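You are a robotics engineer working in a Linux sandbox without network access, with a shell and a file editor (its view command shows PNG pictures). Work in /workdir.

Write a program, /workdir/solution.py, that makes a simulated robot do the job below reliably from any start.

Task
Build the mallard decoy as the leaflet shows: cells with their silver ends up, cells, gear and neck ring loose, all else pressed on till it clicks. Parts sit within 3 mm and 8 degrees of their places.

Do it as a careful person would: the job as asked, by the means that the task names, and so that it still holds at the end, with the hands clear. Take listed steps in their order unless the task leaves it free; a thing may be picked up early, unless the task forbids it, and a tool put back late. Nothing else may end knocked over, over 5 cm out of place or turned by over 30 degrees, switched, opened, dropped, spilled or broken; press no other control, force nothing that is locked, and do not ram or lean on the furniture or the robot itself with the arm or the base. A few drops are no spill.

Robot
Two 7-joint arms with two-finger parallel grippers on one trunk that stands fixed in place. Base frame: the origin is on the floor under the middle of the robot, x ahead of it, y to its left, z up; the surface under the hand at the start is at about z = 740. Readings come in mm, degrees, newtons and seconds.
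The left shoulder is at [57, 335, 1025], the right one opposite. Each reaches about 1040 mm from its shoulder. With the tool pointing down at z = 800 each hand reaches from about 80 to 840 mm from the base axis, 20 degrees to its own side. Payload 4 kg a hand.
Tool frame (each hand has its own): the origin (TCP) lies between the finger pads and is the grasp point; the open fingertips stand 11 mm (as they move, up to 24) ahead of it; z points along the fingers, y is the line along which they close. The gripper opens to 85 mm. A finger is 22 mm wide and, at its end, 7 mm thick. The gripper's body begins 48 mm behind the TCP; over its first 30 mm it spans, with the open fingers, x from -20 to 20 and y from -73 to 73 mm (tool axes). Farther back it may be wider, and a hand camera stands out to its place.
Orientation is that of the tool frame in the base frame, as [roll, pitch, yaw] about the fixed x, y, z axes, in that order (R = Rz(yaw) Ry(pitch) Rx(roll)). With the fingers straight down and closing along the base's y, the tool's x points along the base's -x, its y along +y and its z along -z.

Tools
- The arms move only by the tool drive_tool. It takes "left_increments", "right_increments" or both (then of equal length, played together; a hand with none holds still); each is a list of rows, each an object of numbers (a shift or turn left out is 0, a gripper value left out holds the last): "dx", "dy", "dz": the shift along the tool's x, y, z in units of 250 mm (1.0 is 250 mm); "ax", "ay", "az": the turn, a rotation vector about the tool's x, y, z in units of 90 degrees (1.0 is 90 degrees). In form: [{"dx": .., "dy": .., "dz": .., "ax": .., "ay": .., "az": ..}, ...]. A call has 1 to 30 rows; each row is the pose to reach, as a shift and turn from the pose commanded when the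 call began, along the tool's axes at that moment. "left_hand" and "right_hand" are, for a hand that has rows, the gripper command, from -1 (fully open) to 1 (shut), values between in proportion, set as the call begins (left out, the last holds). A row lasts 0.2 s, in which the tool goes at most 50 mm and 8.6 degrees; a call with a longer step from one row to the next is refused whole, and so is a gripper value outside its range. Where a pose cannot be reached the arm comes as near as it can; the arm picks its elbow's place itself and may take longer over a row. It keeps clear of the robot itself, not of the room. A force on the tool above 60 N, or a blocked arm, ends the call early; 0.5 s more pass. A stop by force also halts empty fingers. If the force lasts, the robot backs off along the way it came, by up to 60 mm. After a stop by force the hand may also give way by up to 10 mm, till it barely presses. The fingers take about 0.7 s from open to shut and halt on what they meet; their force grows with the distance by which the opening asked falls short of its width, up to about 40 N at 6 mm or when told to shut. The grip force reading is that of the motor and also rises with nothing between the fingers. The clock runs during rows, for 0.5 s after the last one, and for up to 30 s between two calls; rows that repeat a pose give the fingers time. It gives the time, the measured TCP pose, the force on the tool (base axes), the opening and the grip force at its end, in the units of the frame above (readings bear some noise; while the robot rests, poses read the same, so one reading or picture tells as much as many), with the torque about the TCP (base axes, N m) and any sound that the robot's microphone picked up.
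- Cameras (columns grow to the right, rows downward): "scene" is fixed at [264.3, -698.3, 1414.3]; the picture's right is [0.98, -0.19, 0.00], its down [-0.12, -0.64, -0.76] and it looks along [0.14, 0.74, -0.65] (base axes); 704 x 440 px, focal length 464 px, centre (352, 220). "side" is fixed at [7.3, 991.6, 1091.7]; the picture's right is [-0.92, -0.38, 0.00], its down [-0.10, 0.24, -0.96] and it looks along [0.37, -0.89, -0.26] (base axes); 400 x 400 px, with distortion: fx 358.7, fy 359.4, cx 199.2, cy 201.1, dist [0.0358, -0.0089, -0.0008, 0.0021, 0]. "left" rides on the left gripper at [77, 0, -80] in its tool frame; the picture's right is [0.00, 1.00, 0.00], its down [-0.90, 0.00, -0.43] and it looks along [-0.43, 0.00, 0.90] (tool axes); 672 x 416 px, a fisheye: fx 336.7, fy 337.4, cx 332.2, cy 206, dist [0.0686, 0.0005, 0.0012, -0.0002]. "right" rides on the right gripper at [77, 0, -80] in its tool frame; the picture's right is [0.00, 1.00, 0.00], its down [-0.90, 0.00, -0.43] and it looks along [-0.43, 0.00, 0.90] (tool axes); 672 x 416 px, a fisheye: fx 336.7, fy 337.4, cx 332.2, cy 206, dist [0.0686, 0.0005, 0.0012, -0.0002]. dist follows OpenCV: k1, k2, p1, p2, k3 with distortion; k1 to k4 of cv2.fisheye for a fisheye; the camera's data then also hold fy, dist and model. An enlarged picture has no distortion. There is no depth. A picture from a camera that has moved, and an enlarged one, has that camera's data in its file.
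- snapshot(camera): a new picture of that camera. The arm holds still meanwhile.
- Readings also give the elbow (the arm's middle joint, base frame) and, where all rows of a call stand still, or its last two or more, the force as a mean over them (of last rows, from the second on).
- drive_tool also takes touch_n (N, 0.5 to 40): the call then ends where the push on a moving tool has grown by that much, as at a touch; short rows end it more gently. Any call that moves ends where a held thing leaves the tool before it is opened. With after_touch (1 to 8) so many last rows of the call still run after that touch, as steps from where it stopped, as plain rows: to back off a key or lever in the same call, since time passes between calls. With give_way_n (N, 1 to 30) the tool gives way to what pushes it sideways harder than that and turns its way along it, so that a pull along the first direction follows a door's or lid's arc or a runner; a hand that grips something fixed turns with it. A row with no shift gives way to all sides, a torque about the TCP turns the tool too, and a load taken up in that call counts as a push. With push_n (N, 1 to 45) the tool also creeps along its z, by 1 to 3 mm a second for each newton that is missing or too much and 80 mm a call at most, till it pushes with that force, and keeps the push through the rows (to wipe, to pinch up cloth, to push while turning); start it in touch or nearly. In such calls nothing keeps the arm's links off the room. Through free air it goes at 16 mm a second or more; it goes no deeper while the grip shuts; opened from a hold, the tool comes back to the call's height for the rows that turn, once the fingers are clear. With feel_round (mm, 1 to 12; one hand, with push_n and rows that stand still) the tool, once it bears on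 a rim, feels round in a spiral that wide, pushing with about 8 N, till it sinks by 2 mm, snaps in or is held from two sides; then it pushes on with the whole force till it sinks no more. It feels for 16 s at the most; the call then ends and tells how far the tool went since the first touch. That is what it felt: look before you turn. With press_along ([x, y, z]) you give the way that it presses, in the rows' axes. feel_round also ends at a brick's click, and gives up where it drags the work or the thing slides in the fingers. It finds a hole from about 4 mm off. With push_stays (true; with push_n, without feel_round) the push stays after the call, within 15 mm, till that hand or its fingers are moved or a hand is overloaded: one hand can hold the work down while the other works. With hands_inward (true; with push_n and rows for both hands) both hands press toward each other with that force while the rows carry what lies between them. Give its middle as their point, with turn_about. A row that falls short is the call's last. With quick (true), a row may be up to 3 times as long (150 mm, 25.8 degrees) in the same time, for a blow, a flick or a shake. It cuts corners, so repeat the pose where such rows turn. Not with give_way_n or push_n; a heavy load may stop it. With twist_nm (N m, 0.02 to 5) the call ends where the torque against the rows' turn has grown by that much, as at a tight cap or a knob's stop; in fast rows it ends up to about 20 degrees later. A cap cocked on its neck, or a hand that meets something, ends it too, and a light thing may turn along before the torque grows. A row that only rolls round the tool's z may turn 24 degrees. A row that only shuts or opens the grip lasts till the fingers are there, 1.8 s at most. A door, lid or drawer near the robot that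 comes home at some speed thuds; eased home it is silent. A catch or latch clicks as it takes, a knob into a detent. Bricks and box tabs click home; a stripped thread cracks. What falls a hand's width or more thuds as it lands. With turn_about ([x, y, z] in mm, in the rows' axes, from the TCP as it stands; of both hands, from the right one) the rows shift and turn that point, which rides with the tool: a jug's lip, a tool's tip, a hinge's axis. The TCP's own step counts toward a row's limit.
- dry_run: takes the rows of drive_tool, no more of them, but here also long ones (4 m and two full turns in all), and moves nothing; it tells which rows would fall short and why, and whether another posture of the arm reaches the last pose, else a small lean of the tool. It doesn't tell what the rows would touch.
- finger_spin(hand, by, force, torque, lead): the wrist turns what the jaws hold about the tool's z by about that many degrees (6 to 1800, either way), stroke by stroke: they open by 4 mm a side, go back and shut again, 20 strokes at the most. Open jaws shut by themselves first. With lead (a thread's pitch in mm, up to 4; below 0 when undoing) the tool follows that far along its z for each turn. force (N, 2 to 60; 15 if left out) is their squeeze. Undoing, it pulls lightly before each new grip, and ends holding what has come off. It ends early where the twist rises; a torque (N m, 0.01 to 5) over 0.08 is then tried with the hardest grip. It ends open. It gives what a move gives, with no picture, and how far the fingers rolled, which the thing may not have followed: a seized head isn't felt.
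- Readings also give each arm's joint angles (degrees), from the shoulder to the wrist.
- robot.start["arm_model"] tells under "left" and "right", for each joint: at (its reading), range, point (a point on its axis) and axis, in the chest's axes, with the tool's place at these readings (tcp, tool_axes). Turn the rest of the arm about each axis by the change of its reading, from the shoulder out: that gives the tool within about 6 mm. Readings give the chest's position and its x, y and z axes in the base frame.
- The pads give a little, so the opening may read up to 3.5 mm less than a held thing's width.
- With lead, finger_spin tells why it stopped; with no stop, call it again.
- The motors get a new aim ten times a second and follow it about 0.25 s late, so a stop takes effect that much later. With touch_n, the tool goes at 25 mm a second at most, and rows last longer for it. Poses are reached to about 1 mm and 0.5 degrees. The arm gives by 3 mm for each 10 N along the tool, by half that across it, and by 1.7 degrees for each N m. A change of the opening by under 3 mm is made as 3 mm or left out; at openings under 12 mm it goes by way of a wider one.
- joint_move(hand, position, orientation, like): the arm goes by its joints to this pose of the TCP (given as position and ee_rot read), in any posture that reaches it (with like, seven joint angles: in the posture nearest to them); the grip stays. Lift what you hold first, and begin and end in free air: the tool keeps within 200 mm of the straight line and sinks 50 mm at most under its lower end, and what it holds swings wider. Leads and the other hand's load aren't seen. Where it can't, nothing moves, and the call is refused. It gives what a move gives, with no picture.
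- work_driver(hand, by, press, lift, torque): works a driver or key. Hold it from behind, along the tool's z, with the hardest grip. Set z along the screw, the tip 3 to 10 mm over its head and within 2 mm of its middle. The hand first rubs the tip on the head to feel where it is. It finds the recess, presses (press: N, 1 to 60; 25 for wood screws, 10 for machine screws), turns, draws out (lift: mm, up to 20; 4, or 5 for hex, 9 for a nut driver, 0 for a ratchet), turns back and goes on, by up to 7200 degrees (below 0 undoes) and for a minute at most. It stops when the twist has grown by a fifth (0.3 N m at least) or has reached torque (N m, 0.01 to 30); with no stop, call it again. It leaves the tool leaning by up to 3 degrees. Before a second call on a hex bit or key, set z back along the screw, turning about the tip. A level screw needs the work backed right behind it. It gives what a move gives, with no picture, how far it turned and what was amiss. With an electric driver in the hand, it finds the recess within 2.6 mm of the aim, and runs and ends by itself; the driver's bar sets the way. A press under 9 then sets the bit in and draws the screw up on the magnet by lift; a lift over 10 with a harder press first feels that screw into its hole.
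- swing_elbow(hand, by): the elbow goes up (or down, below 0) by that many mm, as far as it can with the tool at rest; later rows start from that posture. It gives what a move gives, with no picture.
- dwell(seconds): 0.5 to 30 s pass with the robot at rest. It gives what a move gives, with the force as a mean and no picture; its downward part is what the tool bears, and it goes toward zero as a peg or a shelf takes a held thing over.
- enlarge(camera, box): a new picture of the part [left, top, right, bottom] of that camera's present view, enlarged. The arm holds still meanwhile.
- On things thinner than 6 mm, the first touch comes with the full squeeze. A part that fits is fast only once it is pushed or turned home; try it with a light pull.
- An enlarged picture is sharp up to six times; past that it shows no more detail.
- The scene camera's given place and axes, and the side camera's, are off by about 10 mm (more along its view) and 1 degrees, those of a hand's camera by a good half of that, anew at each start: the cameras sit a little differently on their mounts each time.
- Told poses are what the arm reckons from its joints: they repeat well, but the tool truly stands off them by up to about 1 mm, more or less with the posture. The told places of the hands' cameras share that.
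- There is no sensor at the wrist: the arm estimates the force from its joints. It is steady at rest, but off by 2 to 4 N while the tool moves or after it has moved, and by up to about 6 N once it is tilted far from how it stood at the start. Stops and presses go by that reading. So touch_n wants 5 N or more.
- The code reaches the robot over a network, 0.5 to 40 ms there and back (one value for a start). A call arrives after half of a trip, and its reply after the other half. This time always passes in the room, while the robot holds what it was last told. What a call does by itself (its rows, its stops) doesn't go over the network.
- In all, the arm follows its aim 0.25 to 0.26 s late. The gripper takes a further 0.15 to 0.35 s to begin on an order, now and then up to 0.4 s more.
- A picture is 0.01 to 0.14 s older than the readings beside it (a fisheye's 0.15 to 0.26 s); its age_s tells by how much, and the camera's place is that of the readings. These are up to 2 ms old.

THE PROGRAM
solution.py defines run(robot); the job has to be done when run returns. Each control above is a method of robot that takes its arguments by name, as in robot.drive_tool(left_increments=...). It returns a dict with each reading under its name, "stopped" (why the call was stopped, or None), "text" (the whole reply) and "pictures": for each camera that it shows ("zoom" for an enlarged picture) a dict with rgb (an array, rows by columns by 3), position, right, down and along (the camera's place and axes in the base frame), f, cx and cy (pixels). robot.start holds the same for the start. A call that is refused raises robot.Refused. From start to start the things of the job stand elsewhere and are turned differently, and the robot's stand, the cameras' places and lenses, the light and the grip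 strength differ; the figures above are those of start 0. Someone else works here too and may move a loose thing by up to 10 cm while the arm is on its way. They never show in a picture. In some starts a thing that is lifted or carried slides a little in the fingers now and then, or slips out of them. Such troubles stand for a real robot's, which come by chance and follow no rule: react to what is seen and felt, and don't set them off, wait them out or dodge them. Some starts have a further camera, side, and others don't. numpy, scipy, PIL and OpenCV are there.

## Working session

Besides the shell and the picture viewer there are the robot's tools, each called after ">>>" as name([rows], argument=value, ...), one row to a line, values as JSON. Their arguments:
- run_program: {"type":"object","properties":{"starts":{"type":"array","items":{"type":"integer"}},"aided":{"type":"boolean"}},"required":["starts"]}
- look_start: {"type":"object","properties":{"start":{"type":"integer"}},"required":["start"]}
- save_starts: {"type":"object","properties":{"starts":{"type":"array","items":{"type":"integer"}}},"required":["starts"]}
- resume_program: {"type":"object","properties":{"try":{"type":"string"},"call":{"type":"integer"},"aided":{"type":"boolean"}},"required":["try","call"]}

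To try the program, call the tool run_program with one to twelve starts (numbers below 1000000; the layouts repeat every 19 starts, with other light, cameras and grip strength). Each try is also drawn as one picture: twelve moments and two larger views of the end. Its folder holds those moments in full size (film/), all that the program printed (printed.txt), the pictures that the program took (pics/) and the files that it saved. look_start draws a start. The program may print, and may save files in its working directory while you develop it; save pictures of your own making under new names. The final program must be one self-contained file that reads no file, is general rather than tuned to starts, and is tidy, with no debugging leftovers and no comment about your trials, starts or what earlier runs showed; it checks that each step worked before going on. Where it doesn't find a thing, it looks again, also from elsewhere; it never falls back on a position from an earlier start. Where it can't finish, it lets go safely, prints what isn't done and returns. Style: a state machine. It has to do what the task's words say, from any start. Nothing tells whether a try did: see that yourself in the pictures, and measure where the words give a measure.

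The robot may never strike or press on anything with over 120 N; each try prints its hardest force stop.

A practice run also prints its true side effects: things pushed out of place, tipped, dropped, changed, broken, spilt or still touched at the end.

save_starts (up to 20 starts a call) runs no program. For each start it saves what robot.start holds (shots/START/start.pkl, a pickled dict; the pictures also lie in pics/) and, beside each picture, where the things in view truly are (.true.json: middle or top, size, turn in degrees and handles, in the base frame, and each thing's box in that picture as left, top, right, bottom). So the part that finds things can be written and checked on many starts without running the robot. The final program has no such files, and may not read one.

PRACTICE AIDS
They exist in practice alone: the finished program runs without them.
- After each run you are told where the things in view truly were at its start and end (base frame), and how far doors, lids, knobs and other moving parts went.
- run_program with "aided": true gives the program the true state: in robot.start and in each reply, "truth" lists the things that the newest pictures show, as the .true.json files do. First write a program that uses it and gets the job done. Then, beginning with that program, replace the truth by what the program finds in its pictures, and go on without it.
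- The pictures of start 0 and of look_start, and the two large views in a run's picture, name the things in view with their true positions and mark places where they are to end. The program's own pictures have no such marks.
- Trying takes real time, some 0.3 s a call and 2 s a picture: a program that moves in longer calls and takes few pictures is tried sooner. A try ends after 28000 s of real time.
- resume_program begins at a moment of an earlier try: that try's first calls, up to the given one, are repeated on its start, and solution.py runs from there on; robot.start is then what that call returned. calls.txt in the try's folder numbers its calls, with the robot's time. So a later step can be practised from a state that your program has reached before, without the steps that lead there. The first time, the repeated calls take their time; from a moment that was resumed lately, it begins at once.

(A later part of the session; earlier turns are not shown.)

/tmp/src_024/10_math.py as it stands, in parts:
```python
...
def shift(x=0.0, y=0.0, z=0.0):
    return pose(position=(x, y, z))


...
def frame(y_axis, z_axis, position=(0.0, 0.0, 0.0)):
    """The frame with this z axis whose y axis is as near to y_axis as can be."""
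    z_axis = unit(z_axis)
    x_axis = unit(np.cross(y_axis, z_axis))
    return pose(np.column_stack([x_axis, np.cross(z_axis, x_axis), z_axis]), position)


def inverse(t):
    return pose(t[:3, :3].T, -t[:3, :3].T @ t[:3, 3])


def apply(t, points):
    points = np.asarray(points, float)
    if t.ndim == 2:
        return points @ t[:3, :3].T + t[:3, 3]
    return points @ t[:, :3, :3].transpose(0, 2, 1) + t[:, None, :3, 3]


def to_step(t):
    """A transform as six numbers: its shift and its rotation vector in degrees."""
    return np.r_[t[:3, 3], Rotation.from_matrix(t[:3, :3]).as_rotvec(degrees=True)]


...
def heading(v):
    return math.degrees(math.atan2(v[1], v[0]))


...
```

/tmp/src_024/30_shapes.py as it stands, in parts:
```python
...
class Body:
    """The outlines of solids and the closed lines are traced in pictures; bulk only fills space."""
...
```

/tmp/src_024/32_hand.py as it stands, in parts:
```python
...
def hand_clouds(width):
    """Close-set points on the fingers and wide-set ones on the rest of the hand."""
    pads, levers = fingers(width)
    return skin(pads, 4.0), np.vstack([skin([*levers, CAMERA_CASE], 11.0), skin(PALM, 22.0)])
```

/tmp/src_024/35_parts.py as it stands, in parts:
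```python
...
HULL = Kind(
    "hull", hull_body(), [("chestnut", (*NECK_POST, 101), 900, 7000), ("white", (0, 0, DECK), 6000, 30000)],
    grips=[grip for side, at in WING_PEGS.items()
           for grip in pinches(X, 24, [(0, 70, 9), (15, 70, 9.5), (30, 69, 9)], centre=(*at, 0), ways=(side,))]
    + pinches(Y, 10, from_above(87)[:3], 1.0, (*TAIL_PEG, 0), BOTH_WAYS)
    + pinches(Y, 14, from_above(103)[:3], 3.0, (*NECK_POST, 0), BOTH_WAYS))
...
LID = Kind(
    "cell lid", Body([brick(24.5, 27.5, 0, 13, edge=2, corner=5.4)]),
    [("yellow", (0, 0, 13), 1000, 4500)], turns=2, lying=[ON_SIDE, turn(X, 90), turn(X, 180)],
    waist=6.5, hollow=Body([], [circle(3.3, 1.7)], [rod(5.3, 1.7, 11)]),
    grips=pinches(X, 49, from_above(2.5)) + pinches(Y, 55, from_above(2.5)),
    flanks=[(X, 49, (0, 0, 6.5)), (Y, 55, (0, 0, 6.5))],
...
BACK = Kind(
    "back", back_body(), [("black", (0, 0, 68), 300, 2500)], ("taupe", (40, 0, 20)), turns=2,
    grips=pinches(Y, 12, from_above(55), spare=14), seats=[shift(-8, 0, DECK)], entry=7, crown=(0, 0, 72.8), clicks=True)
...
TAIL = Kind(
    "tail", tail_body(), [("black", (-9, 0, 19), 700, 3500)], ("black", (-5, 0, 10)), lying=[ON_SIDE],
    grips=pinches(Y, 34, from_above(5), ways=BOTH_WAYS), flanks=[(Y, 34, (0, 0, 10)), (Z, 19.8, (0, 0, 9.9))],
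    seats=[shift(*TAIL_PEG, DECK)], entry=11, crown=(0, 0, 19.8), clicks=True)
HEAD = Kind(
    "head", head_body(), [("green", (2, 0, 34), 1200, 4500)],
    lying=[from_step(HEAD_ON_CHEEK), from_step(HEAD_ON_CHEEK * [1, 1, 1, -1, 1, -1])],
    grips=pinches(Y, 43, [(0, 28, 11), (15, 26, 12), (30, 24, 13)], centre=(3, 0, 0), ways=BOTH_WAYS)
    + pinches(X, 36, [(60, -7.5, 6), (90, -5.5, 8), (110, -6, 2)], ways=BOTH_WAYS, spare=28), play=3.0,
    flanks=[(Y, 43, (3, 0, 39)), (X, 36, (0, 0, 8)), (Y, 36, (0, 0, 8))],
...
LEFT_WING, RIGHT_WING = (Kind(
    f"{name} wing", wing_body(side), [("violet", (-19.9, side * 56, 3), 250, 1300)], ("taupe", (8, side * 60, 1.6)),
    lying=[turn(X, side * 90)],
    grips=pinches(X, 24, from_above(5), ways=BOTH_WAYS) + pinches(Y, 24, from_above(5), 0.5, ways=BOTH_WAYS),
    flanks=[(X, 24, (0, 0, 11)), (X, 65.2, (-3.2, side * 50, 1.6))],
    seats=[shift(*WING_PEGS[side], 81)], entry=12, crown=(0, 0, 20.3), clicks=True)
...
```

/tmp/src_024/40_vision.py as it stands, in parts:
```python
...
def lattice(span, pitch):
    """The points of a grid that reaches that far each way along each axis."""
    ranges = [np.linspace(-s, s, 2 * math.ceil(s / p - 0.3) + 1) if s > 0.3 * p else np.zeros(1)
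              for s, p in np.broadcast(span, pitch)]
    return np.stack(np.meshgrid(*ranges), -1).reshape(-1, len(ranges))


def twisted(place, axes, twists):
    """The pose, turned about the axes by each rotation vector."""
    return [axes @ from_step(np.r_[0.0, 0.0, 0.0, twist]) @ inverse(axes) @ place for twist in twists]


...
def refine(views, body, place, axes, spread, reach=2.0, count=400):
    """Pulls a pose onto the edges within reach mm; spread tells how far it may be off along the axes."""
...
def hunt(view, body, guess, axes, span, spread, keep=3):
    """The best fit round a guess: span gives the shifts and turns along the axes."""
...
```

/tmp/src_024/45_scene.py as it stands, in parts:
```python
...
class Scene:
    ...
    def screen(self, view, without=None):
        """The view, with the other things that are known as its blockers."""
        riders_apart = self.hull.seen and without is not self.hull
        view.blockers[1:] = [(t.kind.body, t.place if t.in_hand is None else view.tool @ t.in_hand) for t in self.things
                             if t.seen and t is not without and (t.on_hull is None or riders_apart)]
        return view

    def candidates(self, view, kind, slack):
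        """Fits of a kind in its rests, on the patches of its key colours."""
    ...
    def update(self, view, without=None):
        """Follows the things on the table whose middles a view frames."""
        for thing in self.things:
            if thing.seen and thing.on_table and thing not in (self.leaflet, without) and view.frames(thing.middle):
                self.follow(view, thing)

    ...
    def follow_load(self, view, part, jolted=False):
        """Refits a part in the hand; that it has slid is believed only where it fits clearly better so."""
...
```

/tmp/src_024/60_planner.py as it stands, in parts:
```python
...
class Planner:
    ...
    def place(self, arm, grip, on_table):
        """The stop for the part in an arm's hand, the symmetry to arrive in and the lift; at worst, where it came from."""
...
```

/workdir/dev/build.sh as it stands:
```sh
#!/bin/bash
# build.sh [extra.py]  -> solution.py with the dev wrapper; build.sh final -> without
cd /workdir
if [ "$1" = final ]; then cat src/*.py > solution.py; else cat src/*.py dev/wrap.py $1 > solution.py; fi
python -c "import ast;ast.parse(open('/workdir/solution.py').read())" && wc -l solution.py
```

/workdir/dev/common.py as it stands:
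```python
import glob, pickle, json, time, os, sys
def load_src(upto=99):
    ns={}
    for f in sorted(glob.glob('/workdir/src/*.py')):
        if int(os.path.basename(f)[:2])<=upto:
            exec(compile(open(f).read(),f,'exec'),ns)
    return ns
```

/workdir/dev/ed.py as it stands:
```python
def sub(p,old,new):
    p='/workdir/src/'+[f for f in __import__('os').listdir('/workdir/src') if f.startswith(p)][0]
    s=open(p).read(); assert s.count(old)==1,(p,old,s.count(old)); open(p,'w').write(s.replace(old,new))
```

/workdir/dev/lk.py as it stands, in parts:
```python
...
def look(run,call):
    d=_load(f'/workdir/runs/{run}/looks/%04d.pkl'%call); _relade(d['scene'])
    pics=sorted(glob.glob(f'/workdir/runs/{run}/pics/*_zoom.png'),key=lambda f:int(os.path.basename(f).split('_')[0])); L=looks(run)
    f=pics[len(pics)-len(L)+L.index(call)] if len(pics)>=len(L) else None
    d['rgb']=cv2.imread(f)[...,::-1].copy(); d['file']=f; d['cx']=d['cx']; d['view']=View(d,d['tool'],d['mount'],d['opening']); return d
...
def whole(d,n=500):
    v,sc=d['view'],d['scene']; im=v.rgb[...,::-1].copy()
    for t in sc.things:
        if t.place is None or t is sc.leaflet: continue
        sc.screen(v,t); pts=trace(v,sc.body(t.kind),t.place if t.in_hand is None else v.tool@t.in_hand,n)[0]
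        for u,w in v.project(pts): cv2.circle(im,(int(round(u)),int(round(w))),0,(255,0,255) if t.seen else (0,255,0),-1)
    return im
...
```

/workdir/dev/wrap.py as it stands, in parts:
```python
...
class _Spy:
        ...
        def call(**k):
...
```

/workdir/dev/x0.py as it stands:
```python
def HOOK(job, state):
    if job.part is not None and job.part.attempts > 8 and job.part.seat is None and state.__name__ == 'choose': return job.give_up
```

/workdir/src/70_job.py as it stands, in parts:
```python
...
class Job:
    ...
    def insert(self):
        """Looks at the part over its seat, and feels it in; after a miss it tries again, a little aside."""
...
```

```bash
cd /workdir; cat dev/ed.py; cat dev/t21.py | head -40; cat src/10_math.py src/32_hand.py; tail -60 runs/024_start69/log.txt | cut -c1-220 | head -70
```

```text
def sub(p,old,new):
    p='/workdir/src/'+[f for f in __import__('os').listdir('/workdir/src') if f.startswith(p)][0]
    s=open(p).read(); assert s.count(old)==1,(p,old,s.count(old)); open(p,'w').write(s.replace(old,new))
# replay a search: t21.py RUN kind call... (views)
import sys; sys.path.insert(0,'/workdir/dev')
from lk import *
import lk,time
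run=sys.argv[1]; kind=lk._KINDS[sys.argv[2]]; D=[look(run,int(c)) for c in sys.argv[3:]]
sc=D[-1]['scene']; views=[d['view'] for d in D]; t0=time.time()
for v in views: sc.screen(v)
for i,v in enumerate(views):
    for f in sc.candidates(v,kind,0):
        if f.support>.48:
            o=[sc.settle(w,kind,kind.level(f.place),4.) for w in views if w is not v]
            print(i,apply(f.place,kind.body.centre).round(),'up%.0f'%f.place[2,2],'sup %.2f ev %.0f'%(f.support,f.evidence),'sum %.0f'%(f.evidence+sum(g.evidence for g in o)),' '.join('%.2f'%g.support for g in o if g.length))
for f in sc.strays(views,kind,D[-1]['point']): print('stray',apply(f.place,kind.body.centre).round(),f.place[2,:3],'%.2f %.0f'%(f.support,f.evidence))
print(time.time()-t0)
import math
from copy import copy
from dataclasses import dataclass, replace
from functools import cached_property, lru_cache
from itertools import islice

import cv2
import numpy as np
from scipy import ndimage
from scipy.optimize import least_squares
from scipy.spatial import ConvexHull
from scipy.spatial.transform import Rotation

# ----------------------------------------------------------------------------
# Rigid transforms (mm, degrees)
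# ----------------------------------------------------------------------------

X, Y, Z = np.eye(3)
HANDS = ("left", "right")
TABLE_Z = 740.0


def unit(v):
    v = np.asarray(v, float)
    return v / np.maximum(np.linalg.norm(v, axis=-1, keepdims=True), 1e-12)


def pose(rotation=np.eye(3), position=(0.0, 0.0, 0.0)):
    t = np.eye(4)
    t[:3, :3] = rotation
    t[:3, 3] = position
    return t


def shift(x=0.0, y=0.0, z=0.0):
    return pose(position=(x, y, z))


def turn(axis, degrees):
    return pose(cv2.Rodrigues(unit(axis) * math.radians(degrees))[0])


def frame(y_axis, z_axis, position=(0.0, 0.0, 0.0)):
    """The frame with this z axis whose y axis is as near to y_axis as can be."""
    z_axis = unit(z_axis)
    x_axis = unit(np.cross(y_axis, z_axis))
    return pose(np.column_stack([x_axis, np.cross(z_axis, x_axis), z_axis]), position)


def inverse(t):
    return pose(t[:3, :3].T, -t[:3, :3].T @ t[:3, 3])


def apply(t, points):
    points = np.asarray(points, float)
    if t.ndim == 2:
        return points @ t[:3, :3].T + t[:3, 3]
    return points @ t[:, :3, :3].transpose(0, 2, 1) + t[:, None, :3, 3]


def to_step(t):
    """A transform as six numbers: its shift and its rotation vector in degrees."""
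    return np.r_[t[:3, 3], Rotation.from_matrix(t[:3, :3]).as_rotvec(degrees=True)]


def from_step(step):
    return pose(cv2.Rodrigues(np.radians(np.asarray(step[3:], float)))[0], step[:3])


def gap(a, b):
    """The distance and the angle between two poses."""
    step = to_step(inverse(a) @ b)
    return np.linalg.norm(step[:3]), np.linalg.norm(step[3:])


def line(a, b, count):
    """That many poses on the straight way from a to b, without a."""
    step = to_step(inverse(a) @ b)
    return [a @ from_step(step * (i + 1) / count) for i in range(count)]


def angle_between(a, b):
    return math.degrees(math.acos(np.clip(unit(a) @ unit(b), -1.0, 1.0)))


def heading(v):
    return math.degrees(math.atan2(v[1], v[0]))


def wrap(degrees):
    return (degrees + 180.0) % 360.0 - 180.0


# ----------------------------------------------------------------------------
# The hand's shape, in the tool frame
# ----------------------------------------------------------------------------

FULL_OPENING = 85.0
PAD_WIDTH = 22.0
CAMERA_MOUNT = shift(77.0, 0.0, -80.0) @ turn(Y, -25.5) @ turn(Z, 90.0)
PALM = (box((-20, 20), (-41, 41), (-100, -48)), box((-54, -30), (-17, 17), (-119, -81)),
        box((30, 80), (-45, 45), (-165, -135)), rod(42.0, -300.0, -100.0),
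        egg(58.0, 58.0, 58.0, (0.0, 0.0, -310.0), sides=12))
CAMERA_CASE = box((62, 100), (-16, 16), (-120, -78))


def fingertip(width):
    """How far the fingertips stand ahead of the TCP."""
    return math.sqrt(57.5 ** 2 - (width / 2 - 5.7) ** 2) - 33.6


def fingers(width):
    """The pads with their backs, and the links behind them."""
    h, t = width / 2, fingertip(width)
    backs = ((h + 6, t - 6.5), (h + 10, t - 6.5), (h + 13, t - 12), (h + 13, t - 38), (h + 6, t - 38))
    links = ((h, t - 40), (h + 13, t - 37), (h + 30, t - 43), (64 + width / 14, -66 - width / 3.2), (5, -85))
    pads, levers = [], []
    for side in (1, -1):
        pads.append(box((-PAD_WIDTH / 2, PAD_WIDTH / 2), (side * h, side * (h + 6.5)), (t - 37.5, t)))
        pads.append(np.array([(x, side * y, z) for x in (-7.5, 7.5) for y, z in backs]))
        levers.append(np.array([(x, side * y, z) for x in (-18, 18) for y, z in links]))
    return pads, levers


@lru_cache(maxsize=None)
def hand_body(width):
    pads, levers = fingers(width)
    return Body([], bulk=[*pads, *levers, PALM[0]])


@lru_cache(maxsize=None)
def hand_clouds(width):
    """Close-set points on the fingers and wide-set ones on the rest of the hand."""
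    pads, levers = fingers(width)
    return skin(pads, 4.0), np.vstack([skin([*levers, CAMERA_CASE], 11.0), skin(PALM, 22.0)])


   610 look r240 [ 330. -450.  740.]
     follow left wing True [-1.81 -0.18  0.67 -0.    0.   -0.21] 0.78/0.61/398
     DETECT hull False strays  cpu 0
   611 d l n12  [ 395.8 -400.4 1029.8] F [-0.6  1.   0.1] w 33.7  
   613 look r240 [ 600. -450.  740.]
     follow tin True [ 1.97  2.67  0.31  0.01 -0.    1.51] 0.75/0.77/251
     follow tin True [ 2.77 -1.04 -0.64 -0.01 -0.01  3.01] 0.83/1.00/307
   614 d l n7  [ 625.3 -242.2 1029.4] F [ 0.2  0.1 -0.3] w 33.7  
   616 look r240 [ 600. -450.  740.]
     follow tin True [-1.84 -1.   -0.55 -0.01 -0.    1.2 ] 0.85/1.00/262
   617 d l n10  [ 466.4 -238.4  995.8] F [-0.5 -0.1  0. ] w 33.7  
   619 look r240 [ 600. -450.  740.]
     follow tin False [0. 0. 0. 0. 0. 0.] 0.00/0.00/0
     follow tin True [ 0.86 -0.82  0.35  0.02 -0.   -1.08] 0.84/0.89/255
     DETECT hull False strays  cpu 0
   620 d l n18  [ 784.3  256.2 1055.1] F [0.1 0.  0.6] w 33.7  
   621 d l n3 T [ 783.9  256.1 1040.1] F [-1.   1.3  0.6] w 33.7  
   623 look r240 [820. 400. 740.]
   624 d l n7  [ 758.7  535.5 1040.5] F [-0.4  0.3 -0.7] w 33.7  
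   626 look r240 [820. 400. 740.]
   627 d l n10  [ 671.3  397.4 1039.7] F [0.5 1.6 0.5] w 33.7  
   629 look r240 [820. 400. 740.]
     DETECT hull False strays  cpu 0
   630 d l n20  [ 562.  -346.8 1029.2] F [0.9 1.2 1.7] w 33.7  
   632 look r240 [ 820. -400.  740.]
     follow tin True [-0.63 -0.2  -0.54 -0.01 -0.01 -1.18] 0.79/1.00/272
     follow tin True [ 0.05  1.65  0.08 -0.01 -0.    0.33] 0.87/1.00/260
   633 d l n7  [ 756.2 -144.3 1052.9] F [-1.   0.7  0.5] w 33.7  
   634 d l n5 T [ 756.4 -144.6 1028.3] F [-0.3  1.3  2.2] w 33.7  
   636 look r240 [ 820. -400.  740.]
     follow tin True [-1.97 -1.2  -0.24 -0.01  0.    0.53] 0.85/1.00/254
     follow tin True [-1.84 -1.18 -0.6  -0.    0.02 -1.56] 0.85/1.00/270
   637 d l n10  [ 605.1 -178.3  979.6] F [0.9 0.7 0.8] w 33.7  
   639 look r240 [ 820. -400.  740.]
     follow tin True [ 1.65 -0.48 -0.41  0.01  0.    5.29] 0.83/1.00/268
     follow tin True [ 1.51 -0.3   0.02  0.01 -0.01  4.84] 0.76/1.00/272
     DETECT hull False strays  cpu 0
   640 d l n11  [ 311.2  -58.  1039.5] F [-0.6 -0.2 -0.8] w 33.7  
   642 look r240 [437.62  18.67 740.  ]
   643 d l n7  [ 489.2  158.2 1039.4] F [-0.2 -0.4 -0.3] w 33.7  
   645 look r240 [437.62  18.67 740.  ]
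   646 d l n10  [ 330.4  120.9 1039.3] F [ 0.  -0.2  0.1] w 33.7  
   648 look r240 [437.62  18.67 740.  ]
     DETECT hull False strays  cpu 0
GIVE_UP right wing call 648 clock 988 real 1288 cpu 92 
   649 d l n16  [ 379.5  500.5 1090.2] F [-0.7 -0.2 -0.6] w 33.7  
   650 d r n10  [ 541.  -223.   907.1] F [1.  0.2 0.7] w 24.1  
   651 d r n23 T [ 542.  -223.   829.9] F [-0.3 -0.4 -0.2] w 24.1 stopped in row 18 (right hand): the force on the tool changed by as much as was asked; the 
     felt: height -19.6 off [  28.68 -259.35]
   652 d r n21 T [ 542.3 -223.3  826.3] F [-0.4  0.   0.2] w 24.1 stopped in row 4 (right hand): the force on the tool changed by as much as was asked; the  
     felt: height -23.2 off [  28.98 -259.65]
   653 d r n1  [ 541.4 -223.   825.9] F [ 0.5 -0.4  0.1] w 32.6  
   654 d r n2  [ 541.2 -223.2  836.2] F [ 1.  -0.6 -1.6] w 32.6  
FINISH right wing call 654 clock 1002 real 1303 cpu 92 
   655 d l n1  [ 379.7  500.1 1089.8] F [-0.6  0.4 -0.7] w 33.7  
   656 d r n11  [ 380.6 -496.1 1094.5] F [0.6 1.  0.4] w 32.6  
   657 d r n3  [ 380.6 -496.2 1094.4] F [0.6 0.9 0.3] w 32.6  
   658 j r n0  [ 380.8 -495.9 1129.4] F [ 0.8  0.3 -1.2] w 32.6  
   659 j r n0  [ 380.3 -499.7 1124.8] F [1.2 0.8 0.3] w 32.6  
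   660 d r n3  [ 379.5 -499.6 1089.2] F [1.9 1.1 0.9] w 32.6  
```

```bash
cd /workdir; cat > dev/t40.py <<'E'
# hull re-detection replay: t40.py RUN call...
import sys; sys.path.insert(0,'/workdir/dev')
from lk import *
import lk,time
run=sys.argv[1]
for c in sys.argv[2:]:
    d=look(run,int(c)); sc=d['scene']; v=d['view']; sc.hull.seen=False; sc.screen(v)
    riders=sc.riders
    full=Body([*HULL.body.pieces[0],*[apply(t.on_hull,s) for t in riders for s in t.kind.body.pieces[0]]],[*HULL.body.pieces[1],*[apply(t.on_hull,s) for t in riders for s in t.kind.body.pieces[1]]])
    out=[t for t in riders if t.kind in (BACK,HEAD,TAIL,LEFT_WING,RIGHT_WING)]
    outer=Body([*HULL.body.pieces[0],*[apply(t.on_hull,s) for t in out for s in t.kind.body.pieces[0]]],[*HULL.body.pieces[1],*[apply(t.on_hull,s) for t in out for s in t.kind.body.pieces[1]]])
    keys=[*HULL.keys,*[(col,apply(t.on_hull,p),a,b) for t in riders if t.kind in (BACK,HEAD) for col,p,a,b in t.kind.keys]]
    print(c,d['state'],[t.kind.name for t in riders][-3:],sc.hull.place[:2,3],'%.0f'%heading(sc.hull.place[:,0]))
    for name,body in (('bulk',sc.laden_hull),('outer',outer)):
        K=replace(HULL,keys=keys,body=body); t0=time.time()
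        print('   ',name,['%.0f %.0f y%.0f s%.2f sh%.2f e%.0f'%(*f.place[:2,3],heading(f.place[:,0]),f.support,f.share,f.evidence) for f in sc.candidates(v,K,0)],'%.1fs'%(time.time()-t0))
E
python dev/t40.py 024_start69 531 536 539 542 642 645 648; grep -n "hull" runs/024_start69/printed.txt | head; ls runs/024_start69
```

```text
531 carry ['neck ring', 'tail', 'head'] [437.99  17.49] 107
    bulk [] 0.0s
    outer [] 0.0s
536 choose ['neck ring', 'tail', 'head'] [437.99  17.49] 107
    bulk ['384 -88 y67 s0.18 sh0.83 e-300', '409 4 y83 s0.86 sh0.97 e532', '409 46 y-88 s0.32 sh0.89 e-136', '409 4 y83 s0.86 sh0.97 e535'] 3.9s
    outer ['383 -97 y69 s0.11 sh0.76 e-1078', '409 4 y83 s0.77 sh0.99 e1361', '411 40 y-89 s0.20 sh0.97 e-1004', '409 4 y83 s0.76 sh0.99 e1352'] 9.7s
539 choose ['neck ring', 'tail', 'head'] [437.99  17.49] 107
    bulk ['395 -53 y79 s0.27 sh1.00 e-233', '485 31 y5 s0.17 sh1.00 e-361', '409 4 y83 s0.85 sh0.98 e503', '415 57 y-106 s0.27 sh0.82 e-192', '409 4 y83 s0.85 sh0.98 e503'] 5.3s
    outer ['397 -55 y83 s0.18 sh0.96 e-1072', '521 34 y-50 s0.10 sh0.88 e-1324', '409 4 y83 s0.74 sh0.95 e1159', '423 58 y-93 s0.19 sh0.78 e-869', '409 4 y83 s0.74 sh0.95 e1147'] 12.7s
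542 choose ['neck ring', 'tail', 'head'] [437.99  17.49] 107
    bulk ['399 -63 y79 s0.30 sh0.92 e-171', '408 4 y83 s0.86 sh0.96 e498', '297 26 y-117 s0.22 sh0.85 e-279', '408 43 y-83 s0.30 sh0.85 e-169', '408 4 y83 s0.86 sh0.96 e499'] 5.2s
    outer ['400 -57 y81 s0.15 sh0.91 e-1158', '408 4 y83 s0.76 sh0.92 e1212', '310 46 y-123 s0.11 sh0.80 e-1170', '404 63 y80 s0.16 sh0.78 e-981', '408 4 y83 s0.76 sh0.92 e1211'] 11.1s
642 choose ['neck ring', 'tail', 'head'] [437.99  17.49] 107
    bulk ['381 -90 y64 s0.19 sh0.81 e-281', '409 4 y83 s0.86 sh0.97 e543', '409 46 y-88 s0.31 sh0.89 e-146', '409 4 y83 s0.86 sh0.97 e542'] 3.9s
    outer ['384 -97 y69 s0.12 sh0.76 e-1053', '409 4 y83 s0.77 sh0.99 e1356', '411 42 y-90 s0.18 sh0.98 e-1088', '409 4 y83 s0.77 sh0.99 e1352'] 9.0s
645 choose ['neck ring', 'tail', 'head'] [437.99  17.49] 107
    bulk ['394 -56 y78 s0.27 sh1.00 e-222', '485 31 y5 s0.19 sh1.00 e-329', '409 4 y83 s0.84 sh0.98 e486', '415 65 y-94 s0.28 sh0.79 e-183', '409 4 y83 s0.85 sh0.98 e495'] 4.9s
    outer ['395 -54 y78 s0.18 sh0.95 e-1083', '509 47 y137 s0.09 sh0.89 e-1395', '409 4 y83 s0.75 sh0.94 e1175', '424 71 y84 s0.18 sh0.79 e-901', '409 4 y83 s0.74 sh0.94 e1154'] 11.8s
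648 choose ['neck ring', 'tail', 'head'] [437.99  17.49] 107
    bulk ['399 -63 y79 s0.28 sh0.92 e-194', '408 4 y83 s0.85 sh0.96 e495', '301 36 y-116 s0.21 sh0.82 e-273', '412 57 y-98 s0.29 sh0.78 e-164', '408 4 y83 s0.85 sh0.96 e493'] 4.8s
    outer ['384 -60 y78 s0.14 sh0.89 e-1194', '409 4 y83 s0.77 sh0.92 e1266', '308 43 y-122 s0.11 sh0.80 e-1170', '405 66 y86 s0.17 sh0.76 e-911', '409 4 y83 s0.77 sh0.92 e1265'] 11.6s
calls.txt
film
film.png
log.txt
looks
pics
printed.txt
solution.py
states
```

```bash
cd /workdir; cat > /tmp/e1.py <<'E'
import sys; sys.path.insert(0,'/workdir/dev')
from ed import sub
sub('45','''        """Fits of a kind in its rests, on the patches of its key colours."""
        for colour, point, least, most in kind.keys:
''','''        """Fits of a kind in its rests, on the patches of its key colours; the hull also has those of its broad riders."""
        borrowed = [(colour, apply(rider.on_hull, point), least, most) for rider in self.riders
                    if kind is HULL and rider.kind in (LID, BACK, HEAD) for colour, point, least, most in rider.kind.keys]
        for colour, point, least, most in (*kind.keys, *borrowed):
''')
sub('45','''                fit = refine([view], body, slid.place, view.tool, self.SLID, 0.8, 700)
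        if fit.support > self.KEPT:
''','''                fit = refine([view], body, slid.place, view.tool, self.SLID, 0.8, 700)
        if fit.support < self.FOUND:
            pads = view.tool @ PAD_MIDDLE
            swung = (hunt(view, body, place, pads, (8, 0, 8, 0, 10, 0), self.SLID)
                     for place in twisted(guess, pads, lattice((0, 60, 0), 20.0)))
            fit = max([fit, *(f for f in swung if f.support > self.FOUND + 0.05)], key=lambda f: f.evidence)
        if fit.support > self.KEPT:
''')
sub('32','''CAMERA_MOUNT =''','''PAD_MIDDLE = shift(z=14.0)
CAMERA_MOUNT =''')
sub('50','''        """Points all over the hand and what it holds, in the tool frame."""
        load = [apply(self.load.in_hand, self.load.kind.body.cloud)] if self.load else []
        return np.vstack([*hand_clouds(round(max(self.width, opening))), *load])
''','''        """Points all over the hand and what it holds, also where that may swing to between the pads, in the tool frame."""
        places = twisted(self.load.in_hand, PAD_MIDDLE, lattice(self.SWING * Y, self.SWING)) if self.load else []
        return np.vstack([*hand_clouds(round(max(self.width, opening))), *(apply(p, self.load.kind.body.cloud) for p in places)])
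''')
sub('50','''    TOUCH_N = 7.0
''','''    TOUCH_N, SWING = 7.0, 22.0
''')
E
python /tmp/e1.py; grep -n "look\|follow_load\|^[A-Z]" runs/024_start69/log.txt | sed -n '/right wing call 5[12]/,$p' | head -30 | cut -c1-200; cat dev/t31.py
```

```text
823:APPROACH right wing call 517 clock 807 real 1049 cpu 85 right w24 lean 0
825:   520 look r150 [ 542.31 -223.64  769.18]
828:GRASP right wing call 520 clock 811 real 1054 cpu 85 
831:   524 look r90 [ 542.   -223.86  768.85]
836:CARRY right wing call 527 clock 821 real 1063 cpu 85 
839:   531 look r150 [512.77  36.18 833.21]
842:     follow_load right wing False [0. 0. 0. 0. 0. 0.] 0.18/0.31/167 0.29/0.33/182 0.40/0.40/178 0.32/0.34/163
843:CHOOSE right wing call 531 clock 832 real 1086 cpu 86 
847:   536 look r240 [437.62  18.67 740.  ]
849:   539 look r240 [437.62  18.67 740.  ]
851:   542 look r240 [437.62  18.67 740.  ]
854:   545 look r240 [330. 130. 740.]
857:   548 look r240 [330. 130. 740.]
860:   551 look r240 [330. 130. 740.]
864:   554 look r240 [ 330. -130.  740.]
867:   557 look r240 [ 330. -130.  740.]
870:   560 look r240 [ 330. -130.  740.]
874:   563 look r240 [600. 130. 740.]
876:   566 look r240 [600. 130. 740.]
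878:   569 look r240 [600. 130. 740.]
881:   572 look r240 [ 600. -130.  740.]
883:   575 look r240 [ 600. -130.  740.]
886:   578 look r240 [ 600. -130.  740.]
890:   581 look r240 [330. 450. 740.]
893:   584 look r240 [330. 450. 740.]
896:   587 look r240 [330. 450. 740.]
900:   590 look r240 [600. 450. 740.]
902:   593 look r240 [600. 450. 740.]
904:   596 look r240 [600. 450. 740.]
909:   600 look r240 [ 330. -450.  740.]
# replay in-hand fits: t31.py KIND "SLID" RUN...
import sys; sys.path.insert(0,'/workdir/dev')
from lk import *
from lk import _load
name=sys.argv[1]
if sys.argv[2]!='-': Scene.SLID=eval(sys.argv[2])
for run in sys.argv[3:]:
    run=os.path.basename(run); last=None; out=[]
    for c in looks(run):
        d=_load(f'/workdir/runs/{run}/looks/%04d.pkl'%c)
        if d['part'] is not None and name in d['part'].kind.name and d['state'] in ('carry','insert','set_down'):
            d=look(run,c); p=d['part']; sc=d['scene']; v=d['view']
            if last=='grasp': start=cur=p.in_hand; out.append('|')
            p.in_hand=cur; sc.follow_load(v,p); cur=p.in_hand
            f=refine([v],p.kind.body,v.tool@cur,v.tool,np.full(6,1e-3),.5,700)
            s=np.r_[cur[:3,3]-start[:3,3],to_step(cur@inverse(start))[3:]]
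            out.append('%s[%s] %.2f'%(d['state'][0],' '.join('%.1f'%a for a in s),f.support))
        last=d['state']
    print(run[2:].replace('_start','.'),' '.join(out).split('|')[-1])
```

```bash
cd /workdir; cat > /tmp/t.py <<'E'
import sys; sys.path.insert(0,'/workdir/dev')
from lk import *
import time
for c in (531,):
  for upd in (0,1):
    d=look('024_start69',c); p=d['part']; sc=d['scene']; v=d['view']; start=p.in_hand
    if upd: sc.update(v); print('hull',sc.hull.seen,sc.hull.place[:2,3])
    t0=time.time(); r=sc.follow_load(v,p); cur=p.in_hand
    f=refine([v],p.kind.body,v.tool@cur,v.tool,np.full(6,1e-3),.5,700)
    print(r,np.r_[cur[:3,3]-start[:3,3],to_step(cur@inverse(start))[3:]],f.support,time.time()-t0)
cv2.imwrite('view/a.png',whole(d))
E
python /tmp/t.py; python dev/t31.py wing - runs/024_start7[0-5] 2>&1 | cut -c1-250
```

```text
True [ 6.46 -0.24 -4.3   0.19 28.92 -0.08] 0.6533054369489101 0.5652382373809814
hull False [437.99  17.49]
True [ 6.46 -0.24 -4.3   0.19 28.92 -0.08] 0.6533054369489101 0.3941612243652344
4.70  c[0.4 -0.1 0.2 0.0 -0.0 -0.0] 0.86 i[0.5 -0.1 0.1 0.1 0.1 -0.1] 0.81
4.71  c[-0.2 -0.2 -0.0 0.0 -0.0 0.0] 0.90 i[-0.2 -0.3 -0.0 0.0 -0.0 0.1] 0.84
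4.72  c[0.4 0.2 0.1 -0.0 -0.0 0.1] 0.75 i[-0.5 -0.0 1.0 0.5 -2.2 -0.4] 0.83 i[-0.6 -0.0 1.0 0.5 -2.2 -0.4] 0.83
4.73  c[0.2 0.2 -0.1 -0.0 0.1 0.1] 0.76 i[-0.0 -0.1 -0.0 0.0 -0.0 0.0] 0.83
4.74  c[0.4 -0.1 0.1 0.0 -0.0 0.0] 0.88 i[0.4 -0.2 0.2 0.0 -0.1 0.0] 0.85
4.75  c[0.8 -0.2 0.1 0.0 0.1 -0.1] 0.74 i[0.7 -0.1 0.1 0.0 0.1 -0.1] 0.80
```

```bash
cd /workdir; dev/build.sh dev/x0.py; rm -rf /tmp/src_025; cp -r src /tmp/src_025
```

```text
2154 solution.py
```

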